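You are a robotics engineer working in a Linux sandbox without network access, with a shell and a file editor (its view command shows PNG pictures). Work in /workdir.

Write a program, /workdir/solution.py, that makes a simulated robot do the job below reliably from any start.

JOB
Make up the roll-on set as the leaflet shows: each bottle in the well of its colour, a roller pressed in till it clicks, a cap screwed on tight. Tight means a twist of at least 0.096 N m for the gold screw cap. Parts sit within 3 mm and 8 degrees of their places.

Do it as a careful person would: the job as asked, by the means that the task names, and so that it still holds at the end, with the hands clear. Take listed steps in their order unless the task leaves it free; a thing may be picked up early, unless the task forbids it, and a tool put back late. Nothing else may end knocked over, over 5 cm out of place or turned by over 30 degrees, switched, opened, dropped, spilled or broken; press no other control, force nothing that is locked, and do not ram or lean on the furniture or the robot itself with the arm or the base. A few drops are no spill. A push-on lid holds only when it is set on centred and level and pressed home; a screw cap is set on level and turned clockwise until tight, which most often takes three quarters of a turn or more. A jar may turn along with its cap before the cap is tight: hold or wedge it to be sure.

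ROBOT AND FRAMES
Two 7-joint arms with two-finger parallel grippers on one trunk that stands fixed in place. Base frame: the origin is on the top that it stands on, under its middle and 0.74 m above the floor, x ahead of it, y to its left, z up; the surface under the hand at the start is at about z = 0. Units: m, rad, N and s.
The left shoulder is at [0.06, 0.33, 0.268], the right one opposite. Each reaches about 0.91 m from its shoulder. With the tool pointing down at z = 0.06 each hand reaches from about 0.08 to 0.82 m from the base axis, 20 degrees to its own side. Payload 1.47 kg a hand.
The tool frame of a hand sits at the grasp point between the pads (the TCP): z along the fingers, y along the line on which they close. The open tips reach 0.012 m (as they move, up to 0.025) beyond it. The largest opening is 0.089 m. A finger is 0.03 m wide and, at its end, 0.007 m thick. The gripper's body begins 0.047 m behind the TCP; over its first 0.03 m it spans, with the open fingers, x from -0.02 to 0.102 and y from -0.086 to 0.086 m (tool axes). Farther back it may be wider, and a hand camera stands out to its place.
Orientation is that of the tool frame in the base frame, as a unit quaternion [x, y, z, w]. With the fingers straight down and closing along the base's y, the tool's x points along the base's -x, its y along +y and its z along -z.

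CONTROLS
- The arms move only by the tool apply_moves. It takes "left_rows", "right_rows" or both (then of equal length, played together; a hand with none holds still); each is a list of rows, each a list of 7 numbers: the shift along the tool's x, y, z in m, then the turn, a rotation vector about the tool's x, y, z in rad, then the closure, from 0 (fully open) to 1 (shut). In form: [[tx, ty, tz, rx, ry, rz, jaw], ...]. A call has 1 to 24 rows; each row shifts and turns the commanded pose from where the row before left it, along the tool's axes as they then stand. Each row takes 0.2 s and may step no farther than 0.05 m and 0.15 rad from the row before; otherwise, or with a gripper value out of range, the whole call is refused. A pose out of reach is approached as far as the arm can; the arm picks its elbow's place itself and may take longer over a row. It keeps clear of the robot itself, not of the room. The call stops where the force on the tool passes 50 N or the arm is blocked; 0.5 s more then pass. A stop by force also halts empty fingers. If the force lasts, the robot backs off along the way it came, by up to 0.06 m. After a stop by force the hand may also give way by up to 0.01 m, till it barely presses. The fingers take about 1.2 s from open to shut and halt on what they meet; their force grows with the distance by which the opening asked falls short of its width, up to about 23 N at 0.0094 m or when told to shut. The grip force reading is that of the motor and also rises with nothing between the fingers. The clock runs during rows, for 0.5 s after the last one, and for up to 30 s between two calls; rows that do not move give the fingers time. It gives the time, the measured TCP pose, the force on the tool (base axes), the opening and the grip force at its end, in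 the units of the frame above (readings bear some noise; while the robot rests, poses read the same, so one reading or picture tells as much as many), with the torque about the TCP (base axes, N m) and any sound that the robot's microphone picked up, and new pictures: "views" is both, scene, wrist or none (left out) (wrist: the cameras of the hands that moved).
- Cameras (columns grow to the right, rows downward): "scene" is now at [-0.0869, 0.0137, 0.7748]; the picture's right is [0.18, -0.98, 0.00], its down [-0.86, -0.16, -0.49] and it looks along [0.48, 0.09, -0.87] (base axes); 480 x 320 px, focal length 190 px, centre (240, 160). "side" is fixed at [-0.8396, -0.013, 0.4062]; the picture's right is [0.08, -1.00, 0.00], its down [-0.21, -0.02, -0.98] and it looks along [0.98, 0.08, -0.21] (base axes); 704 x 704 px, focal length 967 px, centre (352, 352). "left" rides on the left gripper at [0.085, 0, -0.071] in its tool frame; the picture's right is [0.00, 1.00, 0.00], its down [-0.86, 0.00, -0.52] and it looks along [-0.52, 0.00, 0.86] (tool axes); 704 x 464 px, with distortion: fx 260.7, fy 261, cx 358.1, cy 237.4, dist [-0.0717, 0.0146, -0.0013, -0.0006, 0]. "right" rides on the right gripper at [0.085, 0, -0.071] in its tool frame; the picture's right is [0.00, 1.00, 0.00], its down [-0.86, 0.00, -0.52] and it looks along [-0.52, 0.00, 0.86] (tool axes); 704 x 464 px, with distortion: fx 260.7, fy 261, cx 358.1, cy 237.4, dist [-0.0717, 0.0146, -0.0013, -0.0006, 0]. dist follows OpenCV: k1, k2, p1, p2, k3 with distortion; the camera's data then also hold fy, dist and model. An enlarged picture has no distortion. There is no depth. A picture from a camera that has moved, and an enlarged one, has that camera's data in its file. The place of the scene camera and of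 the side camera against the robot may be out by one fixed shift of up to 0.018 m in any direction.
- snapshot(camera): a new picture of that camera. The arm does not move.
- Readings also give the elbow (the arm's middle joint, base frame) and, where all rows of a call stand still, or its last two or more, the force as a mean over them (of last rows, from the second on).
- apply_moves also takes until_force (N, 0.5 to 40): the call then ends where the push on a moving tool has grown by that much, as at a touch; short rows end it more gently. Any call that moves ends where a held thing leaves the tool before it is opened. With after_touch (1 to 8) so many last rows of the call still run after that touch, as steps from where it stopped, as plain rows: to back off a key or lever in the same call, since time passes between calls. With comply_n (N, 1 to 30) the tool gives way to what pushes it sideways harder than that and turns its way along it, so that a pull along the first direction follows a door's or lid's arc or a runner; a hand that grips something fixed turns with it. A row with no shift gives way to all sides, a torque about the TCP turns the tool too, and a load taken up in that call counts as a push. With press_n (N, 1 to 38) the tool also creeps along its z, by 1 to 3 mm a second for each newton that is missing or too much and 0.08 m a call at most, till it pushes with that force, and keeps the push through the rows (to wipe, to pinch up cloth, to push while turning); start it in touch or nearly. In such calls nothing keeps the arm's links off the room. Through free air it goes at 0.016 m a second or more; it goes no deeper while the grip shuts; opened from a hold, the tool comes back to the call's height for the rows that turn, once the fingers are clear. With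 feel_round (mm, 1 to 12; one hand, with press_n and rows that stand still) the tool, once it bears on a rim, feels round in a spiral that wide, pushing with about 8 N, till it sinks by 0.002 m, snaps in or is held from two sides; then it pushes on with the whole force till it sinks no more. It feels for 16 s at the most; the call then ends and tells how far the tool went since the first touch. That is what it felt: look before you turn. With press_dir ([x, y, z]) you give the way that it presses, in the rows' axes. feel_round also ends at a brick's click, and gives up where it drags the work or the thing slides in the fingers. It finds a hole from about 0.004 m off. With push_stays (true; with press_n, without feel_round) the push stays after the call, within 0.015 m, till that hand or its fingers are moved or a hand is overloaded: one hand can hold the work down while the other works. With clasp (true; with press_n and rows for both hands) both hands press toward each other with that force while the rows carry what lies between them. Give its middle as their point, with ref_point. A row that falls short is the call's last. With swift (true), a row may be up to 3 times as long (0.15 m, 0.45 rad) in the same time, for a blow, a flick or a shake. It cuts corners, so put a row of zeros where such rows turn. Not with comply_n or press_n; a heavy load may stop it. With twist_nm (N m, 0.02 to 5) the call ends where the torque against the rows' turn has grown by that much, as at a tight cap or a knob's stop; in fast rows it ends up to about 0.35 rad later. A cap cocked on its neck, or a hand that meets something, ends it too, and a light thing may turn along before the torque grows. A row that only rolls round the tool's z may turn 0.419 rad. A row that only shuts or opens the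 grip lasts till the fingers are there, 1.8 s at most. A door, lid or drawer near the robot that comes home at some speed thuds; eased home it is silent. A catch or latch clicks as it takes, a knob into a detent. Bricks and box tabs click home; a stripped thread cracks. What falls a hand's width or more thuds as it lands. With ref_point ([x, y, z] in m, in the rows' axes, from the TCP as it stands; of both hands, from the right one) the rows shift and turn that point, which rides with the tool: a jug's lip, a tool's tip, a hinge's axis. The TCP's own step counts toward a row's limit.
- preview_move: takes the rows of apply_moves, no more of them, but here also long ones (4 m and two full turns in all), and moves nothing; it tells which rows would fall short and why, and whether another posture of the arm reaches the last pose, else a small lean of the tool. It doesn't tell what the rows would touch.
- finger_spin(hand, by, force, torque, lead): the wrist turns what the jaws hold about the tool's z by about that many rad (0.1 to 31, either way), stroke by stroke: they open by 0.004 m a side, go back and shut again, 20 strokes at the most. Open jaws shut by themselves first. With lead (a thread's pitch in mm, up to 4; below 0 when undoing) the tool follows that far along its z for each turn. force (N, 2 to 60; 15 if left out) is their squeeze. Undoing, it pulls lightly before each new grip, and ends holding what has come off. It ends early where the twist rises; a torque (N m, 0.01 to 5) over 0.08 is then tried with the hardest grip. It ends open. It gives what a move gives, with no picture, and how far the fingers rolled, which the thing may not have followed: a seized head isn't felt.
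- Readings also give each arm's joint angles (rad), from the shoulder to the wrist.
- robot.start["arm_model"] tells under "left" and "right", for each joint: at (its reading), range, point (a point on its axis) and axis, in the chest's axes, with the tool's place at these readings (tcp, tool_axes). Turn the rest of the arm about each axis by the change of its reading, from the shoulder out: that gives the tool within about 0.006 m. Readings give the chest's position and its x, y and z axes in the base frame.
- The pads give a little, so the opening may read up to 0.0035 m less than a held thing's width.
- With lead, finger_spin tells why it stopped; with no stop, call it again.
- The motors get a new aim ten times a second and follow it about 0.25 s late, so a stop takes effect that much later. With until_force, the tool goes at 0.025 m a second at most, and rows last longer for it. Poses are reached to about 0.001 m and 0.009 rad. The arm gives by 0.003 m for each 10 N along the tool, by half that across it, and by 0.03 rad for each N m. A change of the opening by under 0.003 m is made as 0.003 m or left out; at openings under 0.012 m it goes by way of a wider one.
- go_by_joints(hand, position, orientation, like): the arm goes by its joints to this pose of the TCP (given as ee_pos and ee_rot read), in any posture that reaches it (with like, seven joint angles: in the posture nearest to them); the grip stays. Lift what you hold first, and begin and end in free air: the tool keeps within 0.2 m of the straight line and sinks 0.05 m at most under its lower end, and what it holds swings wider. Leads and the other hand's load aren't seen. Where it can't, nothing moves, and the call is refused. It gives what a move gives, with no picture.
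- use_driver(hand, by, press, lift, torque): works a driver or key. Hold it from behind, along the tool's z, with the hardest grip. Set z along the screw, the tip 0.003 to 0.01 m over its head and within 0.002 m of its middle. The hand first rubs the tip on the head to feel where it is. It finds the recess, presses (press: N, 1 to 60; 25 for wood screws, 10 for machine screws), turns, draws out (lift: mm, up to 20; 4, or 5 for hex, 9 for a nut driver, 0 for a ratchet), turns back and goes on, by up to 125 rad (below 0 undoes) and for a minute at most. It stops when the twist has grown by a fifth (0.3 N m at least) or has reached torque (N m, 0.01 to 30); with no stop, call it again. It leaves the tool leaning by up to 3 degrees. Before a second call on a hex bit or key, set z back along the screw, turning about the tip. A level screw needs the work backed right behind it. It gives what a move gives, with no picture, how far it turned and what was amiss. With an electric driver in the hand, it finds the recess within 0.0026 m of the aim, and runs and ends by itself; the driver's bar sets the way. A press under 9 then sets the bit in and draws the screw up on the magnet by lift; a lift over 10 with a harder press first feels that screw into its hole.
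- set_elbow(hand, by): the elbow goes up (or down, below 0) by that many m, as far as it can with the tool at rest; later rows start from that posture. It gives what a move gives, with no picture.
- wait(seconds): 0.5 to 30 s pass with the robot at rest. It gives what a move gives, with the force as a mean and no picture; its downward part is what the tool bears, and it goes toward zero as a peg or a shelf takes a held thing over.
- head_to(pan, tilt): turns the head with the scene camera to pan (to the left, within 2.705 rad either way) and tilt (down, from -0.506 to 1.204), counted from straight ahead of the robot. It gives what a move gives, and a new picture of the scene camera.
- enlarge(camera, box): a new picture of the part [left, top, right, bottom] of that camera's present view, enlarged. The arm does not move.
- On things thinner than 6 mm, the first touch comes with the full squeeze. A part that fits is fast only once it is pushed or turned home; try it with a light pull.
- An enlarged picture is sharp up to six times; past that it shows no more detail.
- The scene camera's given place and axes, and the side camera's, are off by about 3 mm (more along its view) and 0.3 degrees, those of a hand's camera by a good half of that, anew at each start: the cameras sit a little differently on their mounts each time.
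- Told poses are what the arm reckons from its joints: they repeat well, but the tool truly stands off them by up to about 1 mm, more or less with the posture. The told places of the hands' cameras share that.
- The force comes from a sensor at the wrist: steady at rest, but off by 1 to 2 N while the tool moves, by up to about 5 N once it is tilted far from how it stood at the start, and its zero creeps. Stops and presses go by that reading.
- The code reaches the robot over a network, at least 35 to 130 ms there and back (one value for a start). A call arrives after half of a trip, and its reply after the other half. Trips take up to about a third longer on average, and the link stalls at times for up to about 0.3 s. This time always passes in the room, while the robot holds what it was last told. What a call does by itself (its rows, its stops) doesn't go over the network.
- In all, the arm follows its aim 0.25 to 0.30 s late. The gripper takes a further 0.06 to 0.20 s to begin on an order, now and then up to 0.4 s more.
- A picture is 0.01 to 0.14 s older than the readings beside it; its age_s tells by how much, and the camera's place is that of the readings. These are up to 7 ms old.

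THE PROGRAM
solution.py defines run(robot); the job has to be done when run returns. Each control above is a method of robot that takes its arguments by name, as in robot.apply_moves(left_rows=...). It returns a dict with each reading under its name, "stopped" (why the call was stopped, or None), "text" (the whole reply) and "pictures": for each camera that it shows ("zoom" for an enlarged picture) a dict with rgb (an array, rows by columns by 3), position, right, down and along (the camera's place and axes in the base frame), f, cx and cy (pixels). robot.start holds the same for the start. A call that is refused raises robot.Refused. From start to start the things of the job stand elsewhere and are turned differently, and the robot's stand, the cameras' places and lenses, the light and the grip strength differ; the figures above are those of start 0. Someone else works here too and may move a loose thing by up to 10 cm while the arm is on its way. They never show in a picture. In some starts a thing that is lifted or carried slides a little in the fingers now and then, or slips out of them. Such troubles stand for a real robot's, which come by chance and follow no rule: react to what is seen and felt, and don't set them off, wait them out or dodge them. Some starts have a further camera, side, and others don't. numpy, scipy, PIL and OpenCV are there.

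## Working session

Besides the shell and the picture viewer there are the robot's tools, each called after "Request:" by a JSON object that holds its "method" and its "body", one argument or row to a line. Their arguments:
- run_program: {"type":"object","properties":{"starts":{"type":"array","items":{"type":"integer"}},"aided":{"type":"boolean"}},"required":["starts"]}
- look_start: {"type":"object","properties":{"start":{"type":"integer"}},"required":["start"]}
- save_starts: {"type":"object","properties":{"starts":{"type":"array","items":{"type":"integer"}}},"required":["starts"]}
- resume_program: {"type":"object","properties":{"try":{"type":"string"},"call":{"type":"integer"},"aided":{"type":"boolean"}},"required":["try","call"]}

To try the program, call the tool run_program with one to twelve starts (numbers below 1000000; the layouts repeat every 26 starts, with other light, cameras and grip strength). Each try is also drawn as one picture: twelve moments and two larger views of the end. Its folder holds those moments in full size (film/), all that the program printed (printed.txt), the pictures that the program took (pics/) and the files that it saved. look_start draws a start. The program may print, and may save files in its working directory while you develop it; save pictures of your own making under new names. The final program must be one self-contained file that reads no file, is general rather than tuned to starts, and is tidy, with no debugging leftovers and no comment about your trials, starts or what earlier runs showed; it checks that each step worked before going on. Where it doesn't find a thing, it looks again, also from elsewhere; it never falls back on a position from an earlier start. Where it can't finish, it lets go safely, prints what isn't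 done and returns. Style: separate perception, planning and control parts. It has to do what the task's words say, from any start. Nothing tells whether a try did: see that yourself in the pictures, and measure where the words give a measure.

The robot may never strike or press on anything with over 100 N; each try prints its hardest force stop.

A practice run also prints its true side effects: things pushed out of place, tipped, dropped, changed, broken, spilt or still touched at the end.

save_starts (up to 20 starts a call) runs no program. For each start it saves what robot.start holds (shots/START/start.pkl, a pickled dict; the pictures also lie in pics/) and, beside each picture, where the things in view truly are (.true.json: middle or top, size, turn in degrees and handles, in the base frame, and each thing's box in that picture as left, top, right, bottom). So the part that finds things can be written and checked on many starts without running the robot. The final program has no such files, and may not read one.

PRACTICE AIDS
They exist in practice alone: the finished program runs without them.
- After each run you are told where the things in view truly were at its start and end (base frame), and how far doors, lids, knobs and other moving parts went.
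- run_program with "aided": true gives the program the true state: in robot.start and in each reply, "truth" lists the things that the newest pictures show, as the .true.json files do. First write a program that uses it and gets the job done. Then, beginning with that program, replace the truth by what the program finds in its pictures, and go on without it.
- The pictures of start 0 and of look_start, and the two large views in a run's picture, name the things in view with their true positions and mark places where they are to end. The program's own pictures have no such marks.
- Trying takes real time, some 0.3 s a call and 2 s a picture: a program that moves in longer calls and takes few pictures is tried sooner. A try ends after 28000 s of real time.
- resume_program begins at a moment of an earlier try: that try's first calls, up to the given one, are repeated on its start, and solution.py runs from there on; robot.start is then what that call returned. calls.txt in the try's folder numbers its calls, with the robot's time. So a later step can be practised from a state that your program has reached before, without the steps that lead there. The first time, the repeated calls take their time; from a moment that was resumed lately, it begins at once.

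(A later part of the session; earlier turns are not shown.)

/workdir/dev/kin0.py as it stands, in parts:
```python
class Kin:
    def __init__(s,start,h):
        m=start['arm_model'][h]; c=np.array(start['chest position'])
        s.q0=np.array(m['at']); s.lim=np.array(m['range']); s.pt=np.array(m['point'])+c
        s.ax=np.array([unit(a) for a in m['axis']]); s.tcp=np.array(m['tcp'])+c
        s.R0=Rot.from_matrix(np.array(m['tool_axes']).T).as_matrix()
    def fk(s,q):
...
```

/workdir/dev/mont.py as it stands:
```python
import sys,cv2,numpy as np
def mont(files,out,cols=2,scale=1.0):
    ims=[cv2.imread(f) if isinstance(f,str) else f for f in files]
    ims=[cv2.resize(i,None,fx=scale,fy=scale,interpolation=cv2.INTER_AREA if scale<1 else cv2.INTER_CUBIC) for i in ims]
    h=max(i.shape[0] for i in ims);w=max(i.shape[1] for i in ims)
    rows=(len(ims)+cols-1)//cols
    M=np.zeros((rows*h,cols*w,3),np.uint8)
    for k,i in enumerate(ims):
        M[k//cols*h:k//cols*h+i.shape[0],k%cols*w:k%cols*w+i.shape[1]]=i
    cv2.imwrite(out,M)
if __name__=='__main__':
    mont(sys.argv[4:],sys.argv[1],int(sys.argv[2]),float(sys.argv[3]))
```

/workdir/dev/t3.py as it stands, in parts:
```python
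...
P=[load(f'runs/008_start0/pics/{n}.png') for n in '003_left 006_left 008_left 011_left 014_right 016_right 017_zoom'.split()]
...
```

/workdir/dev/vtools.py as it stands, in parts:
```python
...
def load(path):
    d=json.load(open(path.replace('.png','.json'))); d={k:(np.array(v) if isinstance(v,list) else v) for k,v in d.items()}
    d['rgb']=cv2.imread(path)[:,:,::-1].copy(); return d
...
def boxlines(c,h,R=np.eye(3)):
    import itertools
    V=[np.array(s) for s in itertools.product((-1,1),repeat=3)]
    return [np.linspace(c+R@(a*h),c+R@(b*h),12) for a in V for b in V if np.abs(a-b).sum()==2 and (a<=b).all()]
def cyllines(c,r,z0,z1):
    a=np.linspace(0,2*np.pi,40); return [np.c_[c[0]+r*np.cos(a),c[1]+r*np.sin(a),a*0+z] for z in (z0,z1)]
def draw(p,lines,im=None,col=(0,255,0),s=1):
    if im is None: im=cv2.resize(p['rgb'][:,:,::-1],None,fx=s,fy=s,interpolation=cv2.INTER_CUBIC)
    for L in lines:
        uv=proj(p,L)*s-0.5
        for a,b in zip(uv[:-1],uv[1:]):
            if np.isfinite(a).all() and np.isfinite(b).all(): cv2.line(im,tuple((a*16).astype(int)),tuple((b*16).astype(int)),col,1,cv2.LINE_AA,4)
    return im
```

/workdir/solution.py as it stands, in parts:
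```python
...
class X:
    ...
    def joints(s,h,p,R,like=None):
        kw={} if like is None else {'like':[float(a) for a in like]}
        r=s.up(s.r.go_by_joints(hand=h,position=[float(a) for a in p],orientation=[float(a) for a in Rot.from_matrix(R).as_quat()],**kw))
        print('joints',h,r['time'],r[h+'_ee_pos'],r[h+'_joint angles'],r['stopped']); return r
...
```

View /workdir/dev/m1.png

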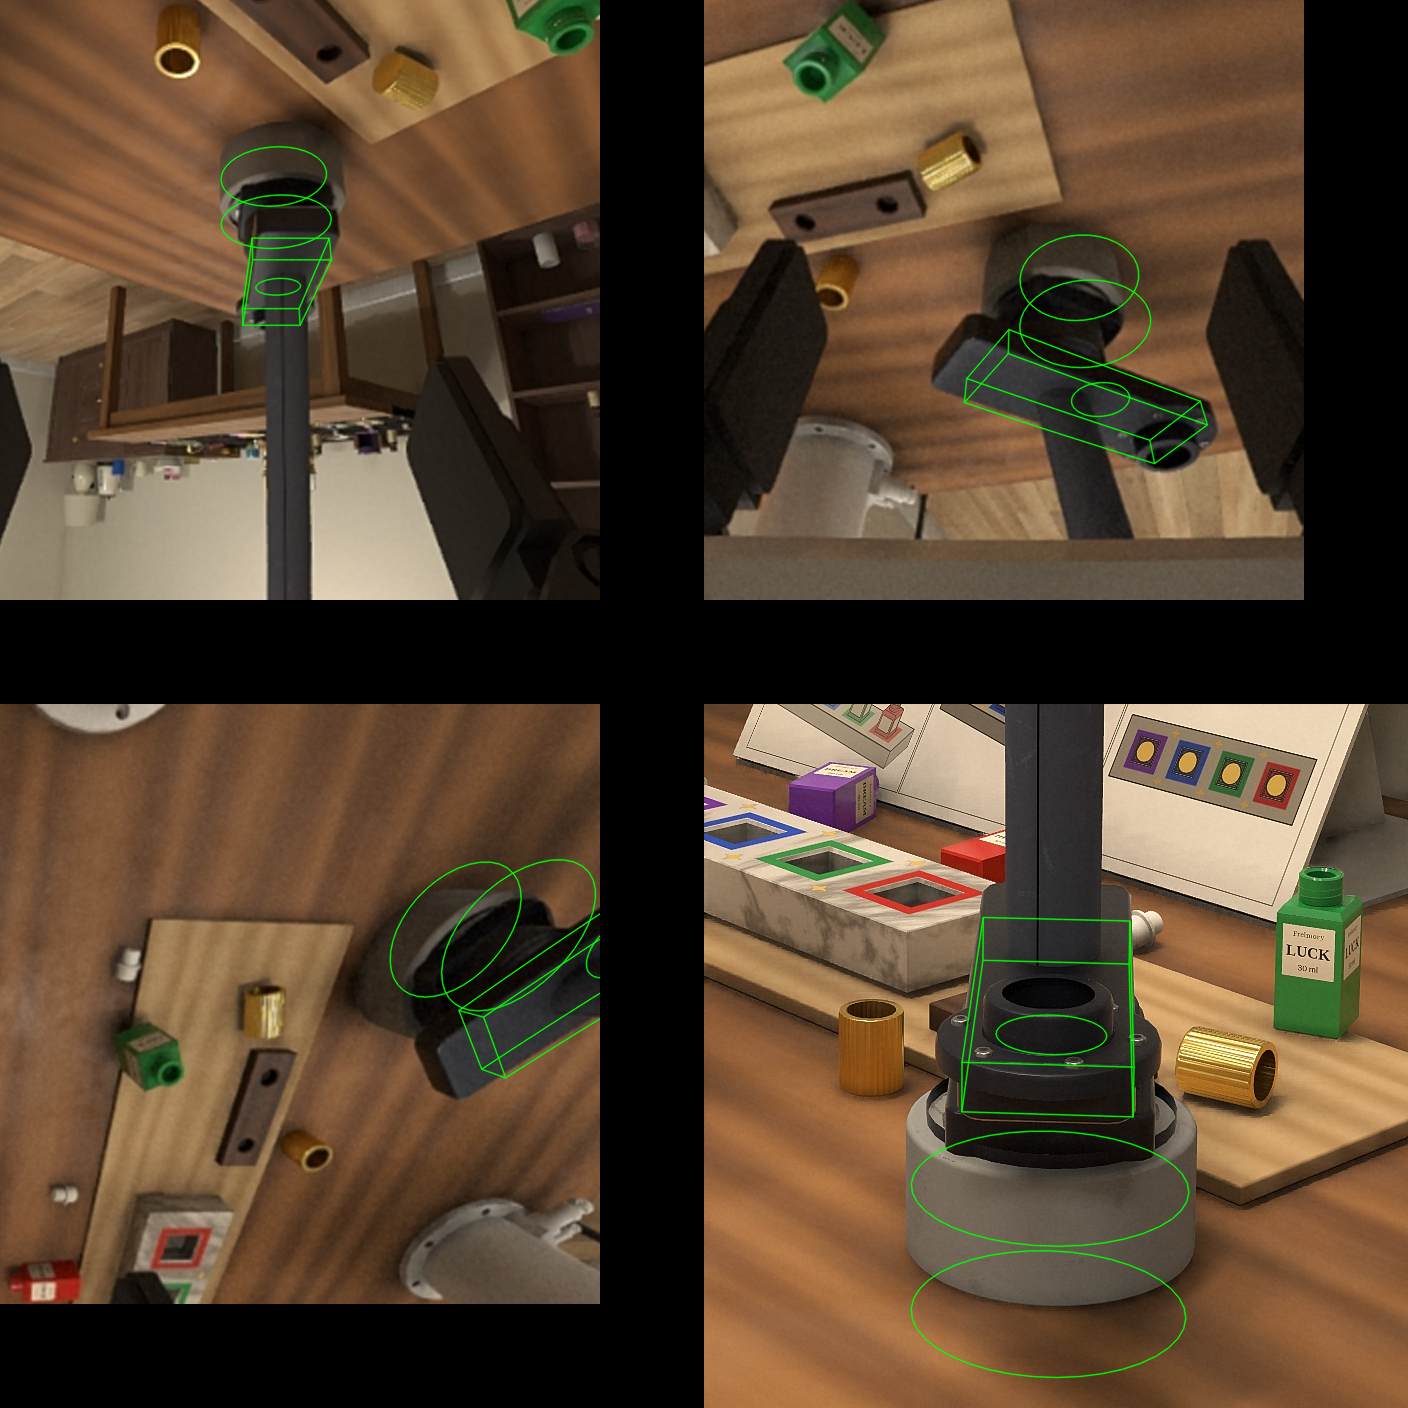

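```bash
cd /workdir; cat >> dev/t3.py <<'E'
lines=cyllines([0,0],0.05,0,0.045)+cyllines([0,0],0.042,0.045,0.085)+boxlines(np.array([-0.012,0,0.103]),np.array([0.08,0.029,0.013]))+sum([cyllines([-0.012,0],0.019,z,z+0.1) for z in (0.12,0.32,0.52)],[])
S=load('runs/008_start0/pics/000_side.png'); H=load('runs/008_start0/pics/000_scene.png')
ims=[draw(P[i],lines,s=2)[y:y+600,x:x+600] for i,x,y in ((1,500,200),(4,400,328),(5,808,0))]+[draw(P[6],lines)[100:700,50:650],draw(S,lines)[:600,100:700],draw(H,lines,s=3)[360:,450:1050]]
mont(ims,'dev/m1.png',3)
E
python3 dev/t3.py >/dev/null
```

```text
(no output)
```

View /workdir/dev/m1.png

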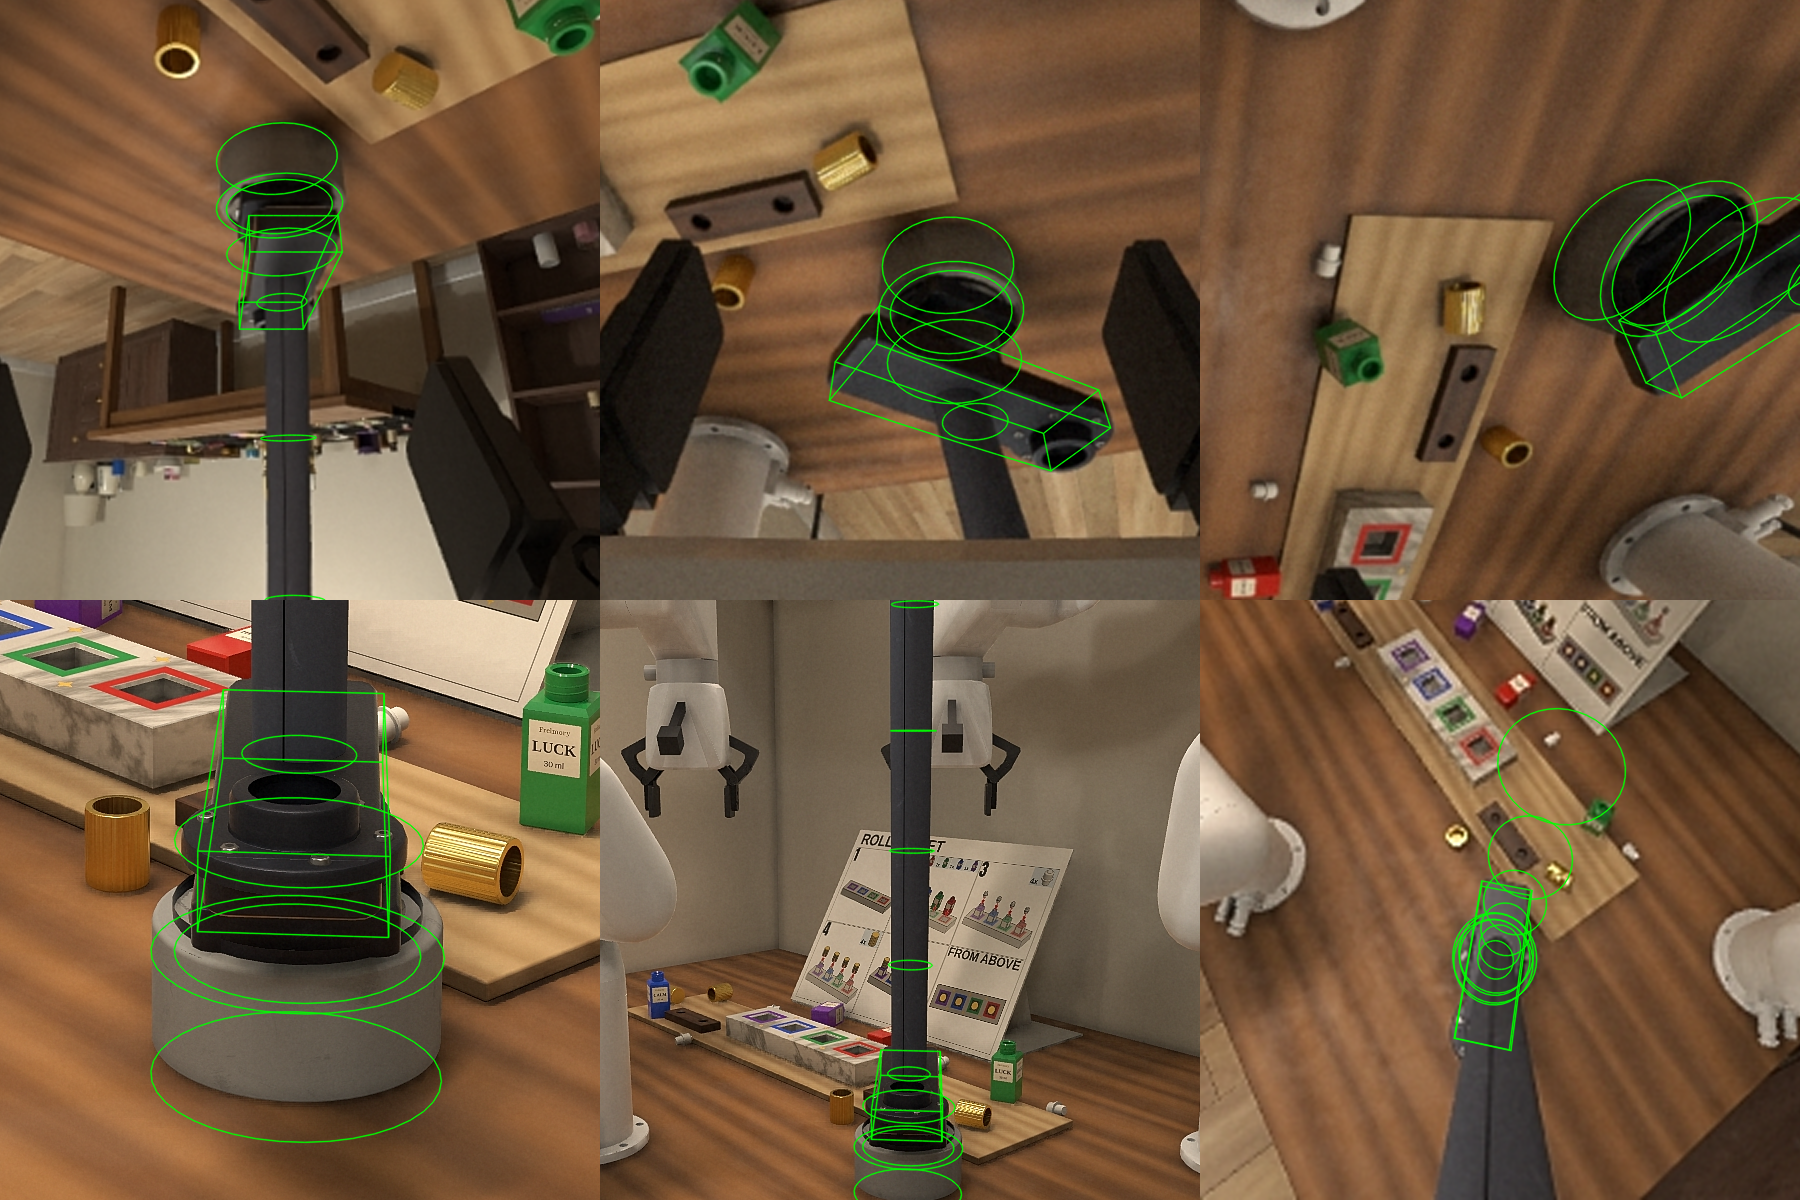

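```bash
mkdir -p /workdir/dev/src; cd /workdir; cat > dev/t4.py <<'E'
import sys,pickle,glob; sys.path.insert(0,'dev')
from vtools import *
from mont import mont
ims=[]
for s in (0,5,19,20,24,8):
    d=pickle.load(open(f'shots/{s}/start.pkl','rb')); T=json.load(open(f'shots/{s}/pics/000_scene.true.json'))['things']
    C=np.array([t for t in T if 'stand' in t['name']][0]['centre'])*[1,1,0]
    B=np.array([[1,1,0],[-1,1,0],[0,0,2**.5]])/2**.5
    lines=boxlines(C+np.array([0,0.02,0])@B,np.array([0.6,0.42,0.0]),B.T)
    ims.append(draw(d['pictures']['scene'],lines,s=1.4))
mont(ims,'dev/m1.png',3)
ims=[cv2.imread(f'shots/{s}/pics/000_{h}.png') for s in range(1,13) for h in ('left',)]
mont(ims,'dev/m2.png',4,0.7)
E
python3 dev/t4.py
```

```text
(no output)
```

View /workdir/dev/m1.png

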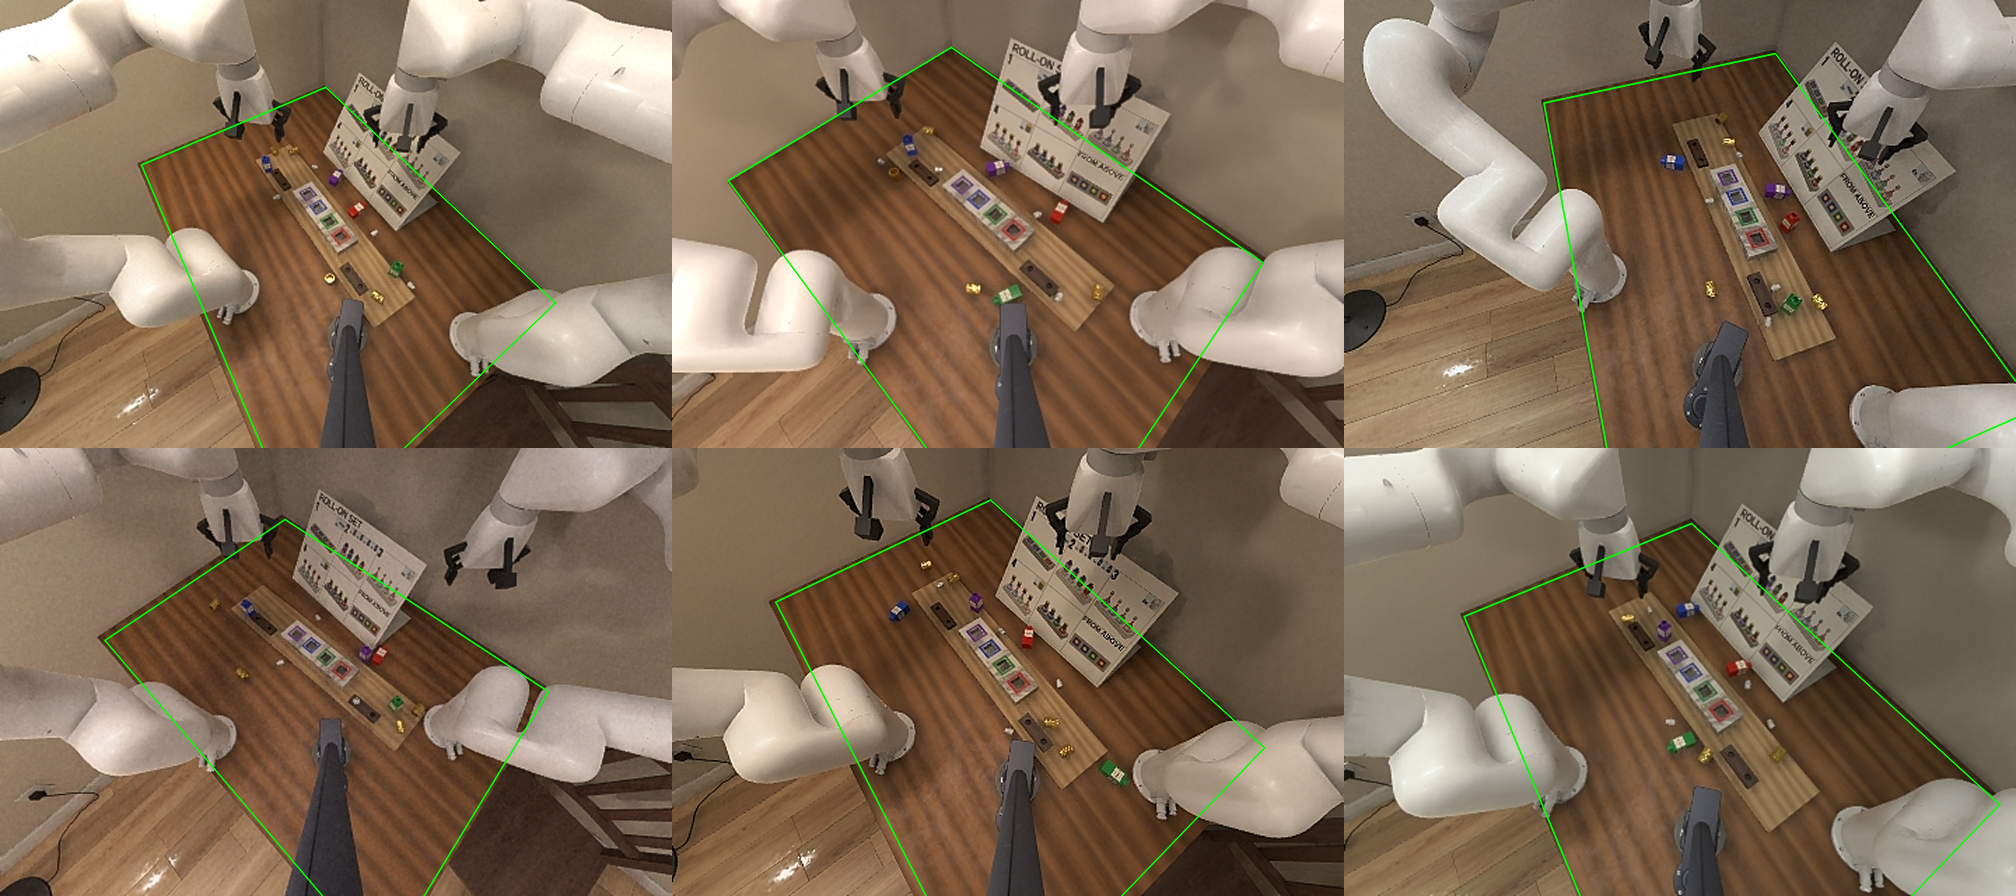

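View /workdir/dev/m2.png

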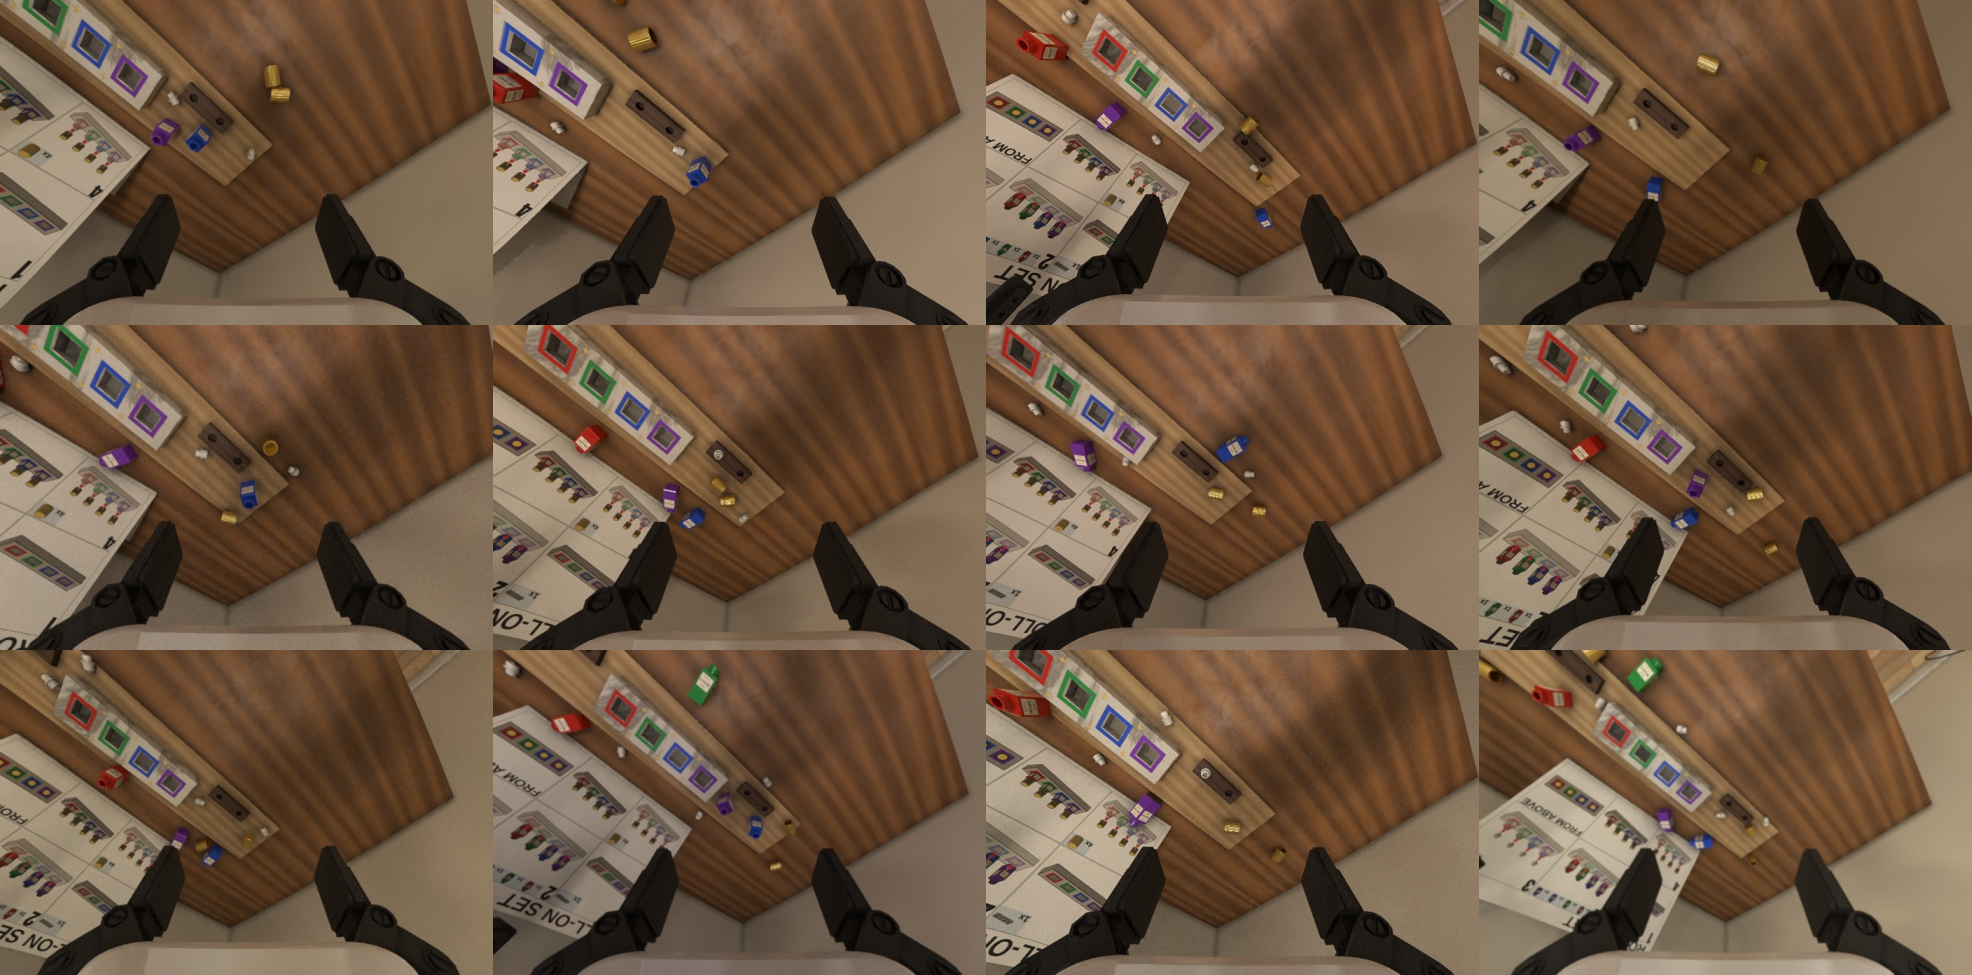

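```bash
cd /workdir/dev/src; cat > 10_geometry.py <<'E'
"""Make up the roll-on set: bottles into their wells, rollers pressed in, caps screwed tight.

The file has five parts:
  GEOMETRY    poses, convex solids and the shapes of the things
  PERCEPTION  finding things in pictures by colour and outline
  PLANNING    arm kinematics, clearances, paths, grasps and hand-to-hand passes
  CONTROL     the robot's calls
  JOB         the leaflet's steps, each with its checks and its ways to recover

Lengths are in metres; poses are 4 x 4 matrices in the base frame.
"""
import itertools
from dataclasses import dataclass, field

import cv2
import numpy as np
from scipy.spatial import ConvexHull
from scipy.spatial.transform import Rotation

# ======================================================================================
# GEOMETRY
# ======================================================================================

MM = 1e-3
DEG = np.pi / 180
X, Y, Z = np.eye(3)


def norm(v):
    return np.linalg.norm(v, axis=-1)


def unit(v):
    v = np.asarray(v, float)
    return v / np.maximum(norm(v), 1e-12)[..., None]


def pose(position=(0, 0, 0), rotation=np.eye(3)):
    matrix = np.eye(4)
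    matrix[:3, :3], matrix[:3, 3] = rotation, position
    return matrix


def turn(axis, angle):
    return Rotation.from_rotvec(np.multiply(axis, angle)).as_matrix()


def frame(z, toward_x):
    """The rotation with this z axis whose x axis points as near to `toward_x` as it can."""
    z = unit(z)
    x = unit(toward_x - z * np.dot(toward_x, z))
    return np.column_stack([x, np.cross(z, x), z])


def heading(angle):
    return np.array([np.cos(angle), np.sin(angle), 0.0])


def inverse(matrix):
    return pose(-matrix[:3, :3].T @ matrix[:3, 3], matrix[:3, :3].T)


def to_world(matrix, points):
    return np.asarray(points) @ matrix[:3, :3].T + matrix[:3, 3]


def to_local(matrix, points):
    return (np.asarray(points) - matrix[:3, 3]) @ matrix[:3, :3]


def shifted(matrix, offset):
    return pose(matrix[:3, 3] + offset, matrix[:3, :3])


def angle_between(a, b):
    return np.arccos(np.clip(np.dot(unit(a), unit(b)), -1, 1))


def rotation_between(a, b):
    """The rotation vector, in the axes of pose `a`, that turns it like pose `b`."""
    return Rotation.from_matrix(a[:3, :3].T @ b[:3, :3]).as_rotvec()


def between(a, b, share):
    position = a[:3, 3] + share * (b[:3, 3] - a[:3, 3])
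    return pose(position, a[:3, :3] @ turn(rotation_between(a, b), share))


class Solid:
    """A rigid shape: a union of convex pieces, each given by its corner points."""

    def __init__(self, *pieces):
        hulls = [ConvexHull(piece) for piece in pieces]
        self.pieces = [hull.points[hull.vertices] for hull in hulls]
        self.planes = [np.unique(hull.equations.round(6), axis=0) for hull in hulls]
        self.corners = np.vstack(self.pieces)
        self.low, self.high = self.corners.min(0), self.corners.max(0)

    def distance(self, points, exact_within=0.012):
        """Signed distance of points from the solid; farther out, that from its bounding box."""
        beyond = np.maximum(self.low - points, points - self.high)
        distance = norm(np.maximum(beyond, 0)) + np.minimum(beyond.max(-1), 0)
        near = distance < exact_within
        if near.any() and (len(self.planes) > 1 or len(self.planes[0]) > 6):
            by_piece = [(points[near] @ p[:, :3].T + p[:, 3]).max(-1) for p in self.planes]
            distance[near] = np.maximum(distance[near], np.min(by_piece, axis=0))
        return distance


@dataclass(eq=False)
class Body:
    """A solid at a pose."""
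    name: str
    solid: Solid
    pose: np.ndarray

    @property
    def centre(self):
        return self.pose[:3, 3]

    @property
    def axis(self):
        return self.pose[:3, 2]

    def distance(self, points):
        return self.solid.distance(to_local(self.pose, points))


def block(x, y, z):
    """Corners of a box that spans these ranges, given in mm."""
    return np.array(list(itertools.product(x, y, z)), float) * MM


def lathe(*profile, sides=32):
    """Corners of a body turned about z from (radius, height) pairs, given in mm."""
    angles = np.arange(sides) * 2 * np.pi / sides
    return np.array([(r * np.cos(a), r * np.sin(a), z) for r, z in profile for a in angles]) * MM


def square(*profile):
    """Corners of a square body from (half width, height) pairs, given in mm."""
    return np.vstack([block((-h, h), (-h, h), (z,)) for h, z in profile])


E
cat > 20_models.py <<'E'
# --- The parts. Each has its origin at its middle and its z axis toward its top. ---

BOTTLE = Solid(square((14, -33), (14, 19.5), (11, 22.5)), lathe((8.8, 22), (8.8, 32.5), (8.3, 33)))
ROLLER = Solid(lathe((4.6, -12), (5.5, -10.5), (5.5, -3)), lathe((9, -3), (9, -1.5)),
               lathe((7, -1.5), (7, 7.5), (6, 8.5)),
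               lathe(*[(5 * np.cos(a), 7 + 5 * np.sin(a)) for a in np.linspace(0.3, 1.5, 5)]))
CAP = Solid(lathe((12.5, -16), (13, -15.5), (13, 15), (12, 16)))

# --- The board, in its own frame: origin on the table, x along the wells, y to the front. ---

BOARD_TOP = 0.009
STAND_TOP = 0.039
WELL_PITCH = 0.060
WELL_FLOOR = 0.015
WELL_OFFSETS = WELL_PITCH * np.array([-1.5, -0.5, 0.5, 1.5])
WELL_FRAME = Solid(square((23, -0.05), (23, 0.05)))
FURNITURE = {
    "table": Solid(block((-600, 605), (-400, 445), (-100, 0))),
    "board": Solid(block((-360, 360), (-75, 75), (-20, 9))),
    "stand": Solid(block((-135, 135), (-38, 38), (0, 39))),
    "near rack": Solid(block((-258, -172), (26, 54), (0, 21))),
    "far rack": Solid(block((172, 258), (26, 54), (0, 21))),
    "back wall": Solid(block((-2000, 2000), (-600, -400), (-100, 2000))),
    "end wall": Solid(block((602, 800), (-2000, 2000), (-100, 2000))),
}

# --- The leaflet on its easel: origin at the middle of its foot, y to the front. ---

LEAFLET_SHEET = np.array([(x, y, z) for x in (-210, 210) for y, z in ((0, 0), (0, 2), (-152, 265), (-154, 264))]) * MM
LEAFLET = Solid(np.vstack([LEAFLET_SHEET, block((-210, 210), (-193,), (0,))]))

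# --- The robot's own fixed parts; the mast turns with the head. ---

MAST = Solid(lathe((50, 0), (50, 47), (43, 90), sides=12), block((-100, 70), (-31, 31), (88, 118)),
             np.vstack([block((-19, 19), (-19, 19), (110,)), block((-145, -100), (-22, 22), (760,))]))
ARM_FOOT = Solid(lathe((65, 0), (65, 10), sides=12), lathe((50, 0), (50, 160), (62, 230), (62, 330), sides=12))

# --- The gripper, in the tool frame. ---

FULL_OPENING = 0.0888
FINGER_HALF_WIDTH = 0.015
FINGER_THICKNESS = 0.0065
CAMERA_MOUNT = pose((0.085, 0, -0.071), frame([-0.5177, 0, 0.8556], Y))


def tip_reach(opening):
    """How far the fingertips stand beyond the TCP: the fingers swing on 55 mm links."""
    return np.sqrt(0.055 ** 2 - ((opening - 0.0179) / 2) ** 2) - 0.030


def finger_plate(inner, outer, inset):
    """Corners of a finger's plate with its rounded end, in mm from the pad's face and from the tip."""
    arc = [(11 + (4 - inset) * np.cos(a), -4 + (4 - inset) * np.sin(a)) for a in np.linspace(0, np.pi / 2, 5)]
    outline = arc + [(15 - inset, -36)]
    return np.array([(side * x, y, z) for x, z in outline for side in (-1, 1) for y in (inner, outer)]) * MM


def fingers(opening):
    """The two fingers at this opening: pad, plate and backing bar of each."""
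    one = [finger_plate(0, 2, 0.5), finger_plate(2, 6.5, 0), block((-7, 7), (6.5, 13), (-45, -5))]
    return Solid(*[(piece + (0, opening / 2, tip_reach(opening))) * (1, side, 1) for side in (-1, 1) for piece in one])


E
cat > 40_arm.py <<'E'
# ======================================================================================
# PLANNING
# ======================================================================================

def about(axis, angles):
    """Rotations about y (axis 1) or z (axis 2), one for each angle."""
    angles = np.asarray(angles, float)
    i, j = (axis + 1) % 3, (axis + 2) % 3
    matrices = np.zeros(angles.shape + (3, 3))
    matrices[..., axis, axis] = 1
    matrices[..., i, i] = matrices[..., j, j] = np.cos(angles)
    matrices[..., j, i] = np.sin(angles)
    matrices[..., i, j] = -np.sin(angles)
    return matrices


def wrapped(angles):
    return (angles + np.pi) % (2 * np.pi) - np.pi


class Arm:
    """Kinematics of one arm, whose joints turn about z, y, z, y, z, y, z when it stands upright."""

    LIMIT_MARGIN = np.array([0.2, 0.2, 0.2, 0.07, 0.2, 0.15, 0.12])
    LINK_RADII = np.array([0.095, 0.06, 0.065, 0.082, 0.06, 0.052, 0.052, 0.058, 0.048, 0.042])

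    def __init__(self, model, chest):
        points, axes = np.array(model["point"]) + chest, unit(model["axis"])
        upright, tool = np.eye(4), pose(np.array(model["tcp"]) + chest, np.array(model["tool_axes"]).T)
        joints, self.signs = [], np.ones(7)
        for i, reading in enumerate(model["at"]):
            point, axis = to_world(upright, points[i]), upright[:3, :3] @ axes[i]
            joints.append(point)
            self.signs[i] = np.sign(axis[2 - i % 2])
            back = turn(axis, -reading)
            upright = pose(point - back @ point, back) @ upright
        tool = upright @ tool
        self.shoulder = joints[1]
        self.upper, self.fore, self.last = joints[3] - joints[1], joints[5] - joints[3], tool[:3, 3] - joints[5]
        self.tool_axes = np.round(tool[:3, :3])
        self.low = np.array(model["range"])[:, 0] + self.LIMIT_MARGIN
        self.high = np.array(model["range"])[:, 1] - self.LIMIT_MARGIN
        self.foot = Body("arm foot", ARM_FOOT, pose(self.shoulder * (1, 1, 0)))

    def forward(self, postures):
        """Tool poses, and the centres of the spheres that cover the links, for joint angles."""
        q = np.atleast_2d(postures) * self.signs
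        upper = about(2, q[:, 0]) @ about(1, q[:, 1]) @ about(2, q[:, 2])
        fore = upper @ about(1, q[:, 3])
        last = fore @ about(2, q[:, 4]) @ about(1, q[:, 5])
        elbow = self.shoulder + upper @ self.upper
        wrist = elbow + fore @ self.fore
        tools = np.tile(np.eye(4), (len(q), 1, 1))
        tools[:, :3, :3] = last @ about(2, q[:, 6]) @ self.tool_axes
        tools[:, :3, 3] = wrist + last @ self.last
        links = [self.shoulder + upper @ (self.upper * share) for share in ((0, 0, 0), (0, 0, 0.38), (0.4, 0, 0.68))]
        links += [elbow] + [wrist - fore @ (self.fore * (0, 0, share)) for share in (0.72, 0.48, 0.24, 0)]
        links += [wrist + last @ (self.last * share) for share in ((0.9, 0, 0.03), (1, 0, 0.26))]
        return tools, np.stack(links, axis=1)

    def tool(self, posture):
        return self.forward(posture)[0][0]

    def postures(self, tool, step=0.04):
        """All postures that reach a tool pose, sampled along the last joint's range."""
        q7 = np.arange(-np.pi, np.pi, step)
        last = tool[:3, :3] @ self.tool_axes.T @ about(2, -q7)
        span = tool[:3, 3] - last @ self.last - self.shoulder
        lengths = norm(self.upper), norm(self.fore)
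        bend = (norm(span) ** 2 - lengths[0] ** 2 - lengths[1] ** 2) / (2 * lengths[0] * lengths[1])
        straight = np.arctan2(self.upper[0], self.upper[2]) - np.arctan2(self.fore[0], self.fore[2])
        q4 = straight + np.arccos(np.clip(bend, -1, 1))
        in_fore = about(1, -q4) @ self.upper + self.fore
        in_last = np.einsum("nji,nj->ni", last, span)
        lean = in_fore[:, 2] / np.hypot(in_last[:, 0], in_last[:, 2])
        solvable = (np.abs(bend) < 0.97) & (np.abs(lean) < 1)
        found = []
        for wrist_side in (-1, 1):
            q6 = wrapped(wrist_side * np.arccos(np.clip(lean, -1, 1)) - np.arctan2(in_last[:, 0], in_last[:, 2]))
            turned = np.einsum("nij,nj->ni", about(1, q6), in_last)
            q5 = np.arctan2(in_fore[:, 1], in_fore[:, 0]) - np.arctan2(turned[:, 1], turned[:, 0])
            upper = last @ about(1, -q6) @ about(2, -q5) @ about(1, -q4)
            for side in (-1, 1):
                q1 = np.arctan2(side * upper[:, 1, 2], side * upper[:, 0, 2])
                q2 = side * np.arccos(np.clip(upper[:, 2, 2], -1, 1))
                q3 = np.arctan2(side * upper[:, 2, 1], -side * upper[:, 2, 0])
                found.append(np.column_stack([q1, q2, q3, q4, wrapped(q5), q6, q7])[solvable])
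        found = np.vstack(found) * self.signs
        return found[((found > self.low) & (found < self.high)).all(1)]

    def follow(self, posture, tool):
        """The posture that the arm slides into when its tool moves a short way to this pose."""
        posture = np.array(posture, float)
        for _ in range(6):
            tools = self.forward(np.vstack([posture, posture + 1e-4 * np.eye(7)]))[0]
            turns = Rotation.from_matrix(tool[:3, :3] @ tools[:, :3, :3].transpose(0, 2, 1)).as_rotvec()
            misses = np.hstack([tool[:3, 3] - tools[:, :3, 3], 0.3 * turns])
            slope = (misses[0] - misses[1:]).T / 1e-4
            posture += slope.T @ np.linalg.solve(slope @ slope.T + 1e-4 * np.eye(6), misses[0])
        in_range = (posture > self.low - 0.7 * self.LIMIT_MARGIN) & (posture < self.high + 0.7 * self.LIMIT_MARGIN)
        return posture if in_range.all() and norm(misses[0]) < MM else None


def awkwardness(postures):
    """How far postures are from the plain one with the elbow up and the wrist unturned."""
    q = np.abs(postures)
    return 0.8 * q[..., 2] ** 2 + 0.12 * q[..., 4] ** 2 + 0.3 * np.maximum(q[..., 1] - 0.9, 0) ** 2


def travel(start, postures):
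    """A measure of the time and the sweep that it takes to go from one posture to others."""
    change = np.abs(postures - start)
    return 0.4 * change.max(-1) + 0.12 * change[..., :6].sum(-1)


def hand_spheres(opening, fine=False):
    """Spheres (x, y, z, radius) that cover the gripper; `fine` gives the fingers as surface points."""
    half, tip = opening / 2 / MM, tip_reach(opening) / MM
    spheres = [(0, y, z, r) for y in (-28, 0, 28) for z, r in ((-68, 25), (-95, 30))]
    spheres += [(0, -12, -132, 38), (0, 12, -132, 38), (-38, 0, -86, 22), (-38, 0, -105, 22),
                (87, 0, -73, 21), (62, 0, -98, 13)]
    finger = [(0, half + 11, tip - 45, 15), (0, half + 26, tip - 62, 13), (0, half + 33, tip - 80, 13)]
    if fine:
        finger += [(x, half + y, tip - z, 0) for x in np.linspace(-15, 15, 7) for y in (0, 6.5)
                   for z in ((0 if abs(x) < 15 else 2), 6, 12, 19, 27, 36)]
        finger += [(x, half + 9, tip - z, 4) for x in (-3.5, 3.5) for z in (9, 16, 24, 32)]
    else:
        finger += [(x, half + 4, tip - z, 10) for x in (-8, 8) for z in (7, 24)]
    spheres += [(x, side * y, z, r) for x, y, z, r in finger for side in (-1, 1)]
    return np.array(spheres) * MM


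def cover(body):
    """Spheres (x, y, z, radius) that cover a part."""
    radius, half_length = norm(body.solid.corners[:, :2]).max(), body.solid.high[2]
    heights = np.linspace(-1, 1, 3) * (half_length - 0.6 * radius)
    return np.column_stack([to_world(body.pose, np.outer(heights, Z)), np.full(3, 1.1 * radius)])


def placed(tools, spheres):
    """Centres of the tool's spheres for each tool pose."""
    return spheres[:, :3] @ tools[:, :3, :3].transpose(0, 2, 1) + tools[:, None, :3, 3]


def gaps_to(bodies, centres, radii, horizon=0.06):
    """For each row of spheres, its least distance from the bodies, up to the horizon."""
    gaps = np.full(len(centres), horizon)
    low, high = centres.min((0, 1)), centres.max((0, 1))
    middle, extent = (low + high)[None] / 2, norm(high - low) / 2 + np.max(radii) + horizon
    for body in bodies:
        if len(centres) and body.distance(middle)[0] < extent:
            gaps = np.minimum(gaps, (body.distance(centres) - radii).min(-1))
    return gaps


def gaps_between(centres, radii, others, other_radii):
    """For each row of spheres, its least distance from the other spheres."""
    squared = (centres ** 2).sum(-1)[..., None] + (others ** 2).sum(-1)[..., None, :]
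    distances = np.sqrt(np.maximum(squared - 2 * centres @ np.swapaxes(others, -1, -2), 0))
    return (distances - radii[:, None] - other_radii).min((1, 2))


class Space:
    """The room that one arm has, with the things about it and the other arm at rest."""

    def __init__(self, arm, spheres, bodies, other=None):
        self.arm, self.spheres, self.bodies, self.other = arm, spheres, bodies, other

    def occupied(self, posture):
        """Centres and radii of the spheres that cover the arm and its hand."""
        tools, links = self.arm.forward(posture)
        return np.vstack([links[0], placed(tools, self.spheres)[0]]), np.r_[Arm.LINK_RADII, self.spheres[:, 3]]

    def gaps(self, postures, with_hand=True):
        """The clearance of each posture; without the hand, only the hand's to the robot counts."""
        tools, links = self.arm.forward(postures)
        hand, hand_radii, link_radii = placed(tools, self.spheres), self.spheres[:, 3], Arm.LINK_RADII
        outer, outer_radii = np.hstack([links[:, 6:], hand]), np.r_[link_radii[6:], hand_radii]
        gaps = [gaps_to(self.bodies, links[:, 2:], link_radii[2:]),
                gaps_to([self.arm.foot], outer, outer_radii),
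                gaps_between(hand, hand_radii, links[:, :6], link_radii[:6])]
        if with_hand:
            gaps.append(gaps_to(self.bodies, hand, hand_radii))
        if self.other is not None:
            gaps.append(gaps_between(links, link_radii, *self.other) - 0.01)
            if with_hand:
                gaps.append(gaps_between(hand, hand_radii, *self.other))
        return np.min(gaps, axis=0)

    def best_posture(self, tool, start, margin=0.012, then=()):
        """The cheapest clear posture for a tool pose from which the tool can go on straight to `then`."""
        postures = self.arm.postures(tool)
        if not len(postures):
            return None, np.inf
        costs = awkwardness(postures) + travel(start, postures)
        order = np.argsort(costs)[:160]
        postures, gaps = postures[order], self.gaps(postures[order], with_hand=False)
        costs = np.where(gaps > margin, costs[order] + 30 * np.maximum(0.04 - gaps, 0), np.inf)
        for i in np.argsort(costs)[:24:4]:
            if np.isfinite(costs[i]) and all(self.leads_to(postures[i], goal, margin) for goal in then):
                return postures[i], costs[i]
        return None, np.inf

    def leads_to(self, posture, tool, margin):
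        end = self.arm.follow(posture, tool)
        return end is not None and self.gaps(end, with_hand=False)[0] > margin / 2

    def free(self, a, b, margin):
        """Whether the joints can turn evenly from a to b, clear of things and near the straight line."""
        count = int(np.abs(b - a).max() / 0.03) + 3
        postures = np.linspace(a, b, count)
        tips = self.arm.forward(postures)[0][:, :3, 3]
        if norm(tips - np.linspace(tips[0], tips[-1], count)).max() > 0.15:
            return False
        if tips[:, 2].min() < min(tips[0, 2], tips[-1, 2]) - 0.035:
            return False
        gaps = self.gaps(postures)
        from_start, from_end = norm(tips - tips[0]), norm(tips - tips[-1])
        needed = np.minimum(margin, np.minimum(gaps[0] + 0.1 * from_start, gaps[-1] + 0.1 * from_end) - 0.002)
        return bool((gaps >= needed).all())

    def path(self, start, goal, margin=0.018):
        """Postures to pass on the way to the goal, found by growing a tree from each end."""
        if self.free(start, goal, margin):
            return [goal]
        random = np.random.default_rng(0)
        raised = [self.arm.follow(q, shifted(self.arm.tool(q), rise * Z))
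                  for rise in (0.05, 0.12) for q in (start, goal)]
        samples = [q for q in raised if q is not None]
        trees = [[[start]], [[goal]]]
        for attempt in range(400):
            spread = 0.25 + attempt / 400
            sample = start + random.random(7) * (goal - start) + random.normal(0, spread, 7)
            sample = samples[attempt] if attempt < len(samples) else np.clip(sample, self.arm.low, self.arm.high)
            if self.gaps(sample)[0] < margin:
                continue
            reached = []
            for tree in trees:
                nearest = sorted(tree, key=lambda branch: travel(branch[-1], sample))[:2]
                branch = next((b + [sample] for b in nearest if self.free(b[-1], sample, margin)), None)
                if branch:
                    tree.append(branch)
                    reached.append(branch)
            if len(reached) == 2:
                return self.shortened(reached[0] + reached[1][-2::-1], margin)
        return None

    def shortened(self, postures, margin):
        kept, i = [], 0
        while i < len(postures) - 1:
            i = next(j for j in range(len(postures) - 1, i, -1)
                     if j == i + 1 or self.free(postures[i], postures[j], margin))
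            kept.append(postures[i])
        return kept


E
cd /workdir; cat > dev/build.sh <<'E'
#!/bin/bash
# usage: build.sh [extra dev files appended]
cd /workdir; cat dev/src/*.py > dev/sol.py; cat dev/sol.py "$@" > solution.py
E
chmod +x dev/build.sh; cat dev/src/*.py > dev/sol.py; cat > dev/t5.py <<'E'
import sys,pickle,time; sys.path.insert(0,'dev')
from sol import *
np.set_printoptions(precision=4,suppress=True,linewidth=200)
d=pickle.load(open('shots/0/start.pkl','rb'))
for h in ('left','right'):
    a=Arm(d['arm_model'][h],np.array(d['chest position']))
    print(a.signs,a.shoulder,a.upper,a.fore,a.last,a.tool_axes)
    q=np.array(d[h+'_joint angles']); T=a.tool(q); print(T[:3,3],d[h+'_ee_pos'])
    t=time.time(); P=a.postures(T); print(len(P),time.time()-t, np.abs(a.forward(P)[0]-T).max(), P[np.argmin(travel(q,P))],q)
    B=pose((0.339,0.134,0),turn(Z,45*DEG))
    bodies=[Body(n,s,B) for n,s in FURNITURE.items()]+[Body('leaflet',LEAFLET,pose((0.487,0.049,0),turn(Z,46*DEG))),Body('mast',MAST,pose())]
    S=Space(a,hand_spheres(0.0888),bodies)
    t=time.time(); print(S.gaps(q),time.time()-t)
    for p,yaw in (((0.25,0.0,0.09),0),((0.4,0.03,0.09),135),((0.1,-0.1,0.09),0),((0.049,-0.222,0.09),0),((0.69,0.4,0.09),0)):
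        t=time.time(); G=pose(p,frame(-Z,heading(yaw*DEG))); g,c=S.best_posture(G,q,then=[shifted(G,-0.07*Z)]); t1=time.time()
        path=g is not None and S.path(q,g)
        print(p,g,round(c,2),path and len(path),round(t1-t,3),round(time.time()-t1,3))
E
python3 dev/t5.py
```

```text
[-1.  1. -1.  1. -1.  1. -1.] [0.0601 0.3301 0.268 ] [ 0.0525 -0.0001  0.293 ] [-0.0776  0.      0.3424] [-0.076   0.      0.2468] [[-1. -0. -0.]
 [ 0. -1. -0.]
 [-0. -0.  1.]]
[0.3664 0.2827 0.3245] [0.3663, 0.2825, 0.3241]
162 0.0008733272552490234 2.0273251966074213e-09 [ 0.615  -0.6242 -0.3343  2.2855 -0.1948  1.4524 -2.7784] [ 0.593 -0.62  -0.319  2.286 -0.185  1.45  -2.789]
[0.06] 0.0008158683776855469
(0.25, 0.0, 0.09) [ 1.2373 -0.0549 -0.1897  2.5491 -0.0172  0.6465  1.0616] 1.88 2 0.008 0.04
(0.4, 0.03, 0.09) None inf False 0.004 0.0
(0.1, -0.1, 0.09) None inf False 0.005 0.0
(0.049, -0.222, 0.09) [ 0.7311  0.7282  1.024   1.8331 -0.7333  1.0148  2.0616] 4.18 3 0.006 0.08
(0.69, 0.4, 0.09) [ 0.0047  0.7038 -0.1548  1.4494  0.119   0.9976 -0.1784] 1.51 1 0.005 0.005
[1. 1. 1. 1. 1. 1. 1.] [ 0.0601 -0.3299  0.268 ] [ 0.0526 -0.      0.2931] [-0.0774  0.      0.3424] [-0.0761 -0.      0.2468] [[-1.  0.  0.]
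 [-0. -1.  0.]
 [ 0.  0.  1.]]
[ 0.3894 -0.0405  0.3256] [0.3895, -0.0405, 0.3258]
78 0.0006537437438964844 6.300794330726944e-10 [ 0.7145 -0.1395  0.0059  1.913   0.0009  1.3679 -2.4216] [ 0.63  -0.14   0.084  1.913  0.012  1.368 -2.431]
[0.0456] 0.0007846355438232422
(0.25, 0.0, 0.09) [ 1.1931 -0.0551 -0.1455  2.5497 -0.0133  0.6465  1.0584] 1.68 3 0.007 0.059
(0.4, 0.03, 0.09) None inf False 0.003 0.0
(0.1, -0.1, 0.09) [ 1.3223 -0.6421  0.0996  3.0307  0.0872  0.7526  1.3384] 2.6 3 0.005 0.081
(0.049, -0.222, 0.09) None inf False 0.003 0.0
(0.69, 0.4, 0.09) None inf False 0.001 0.0
```

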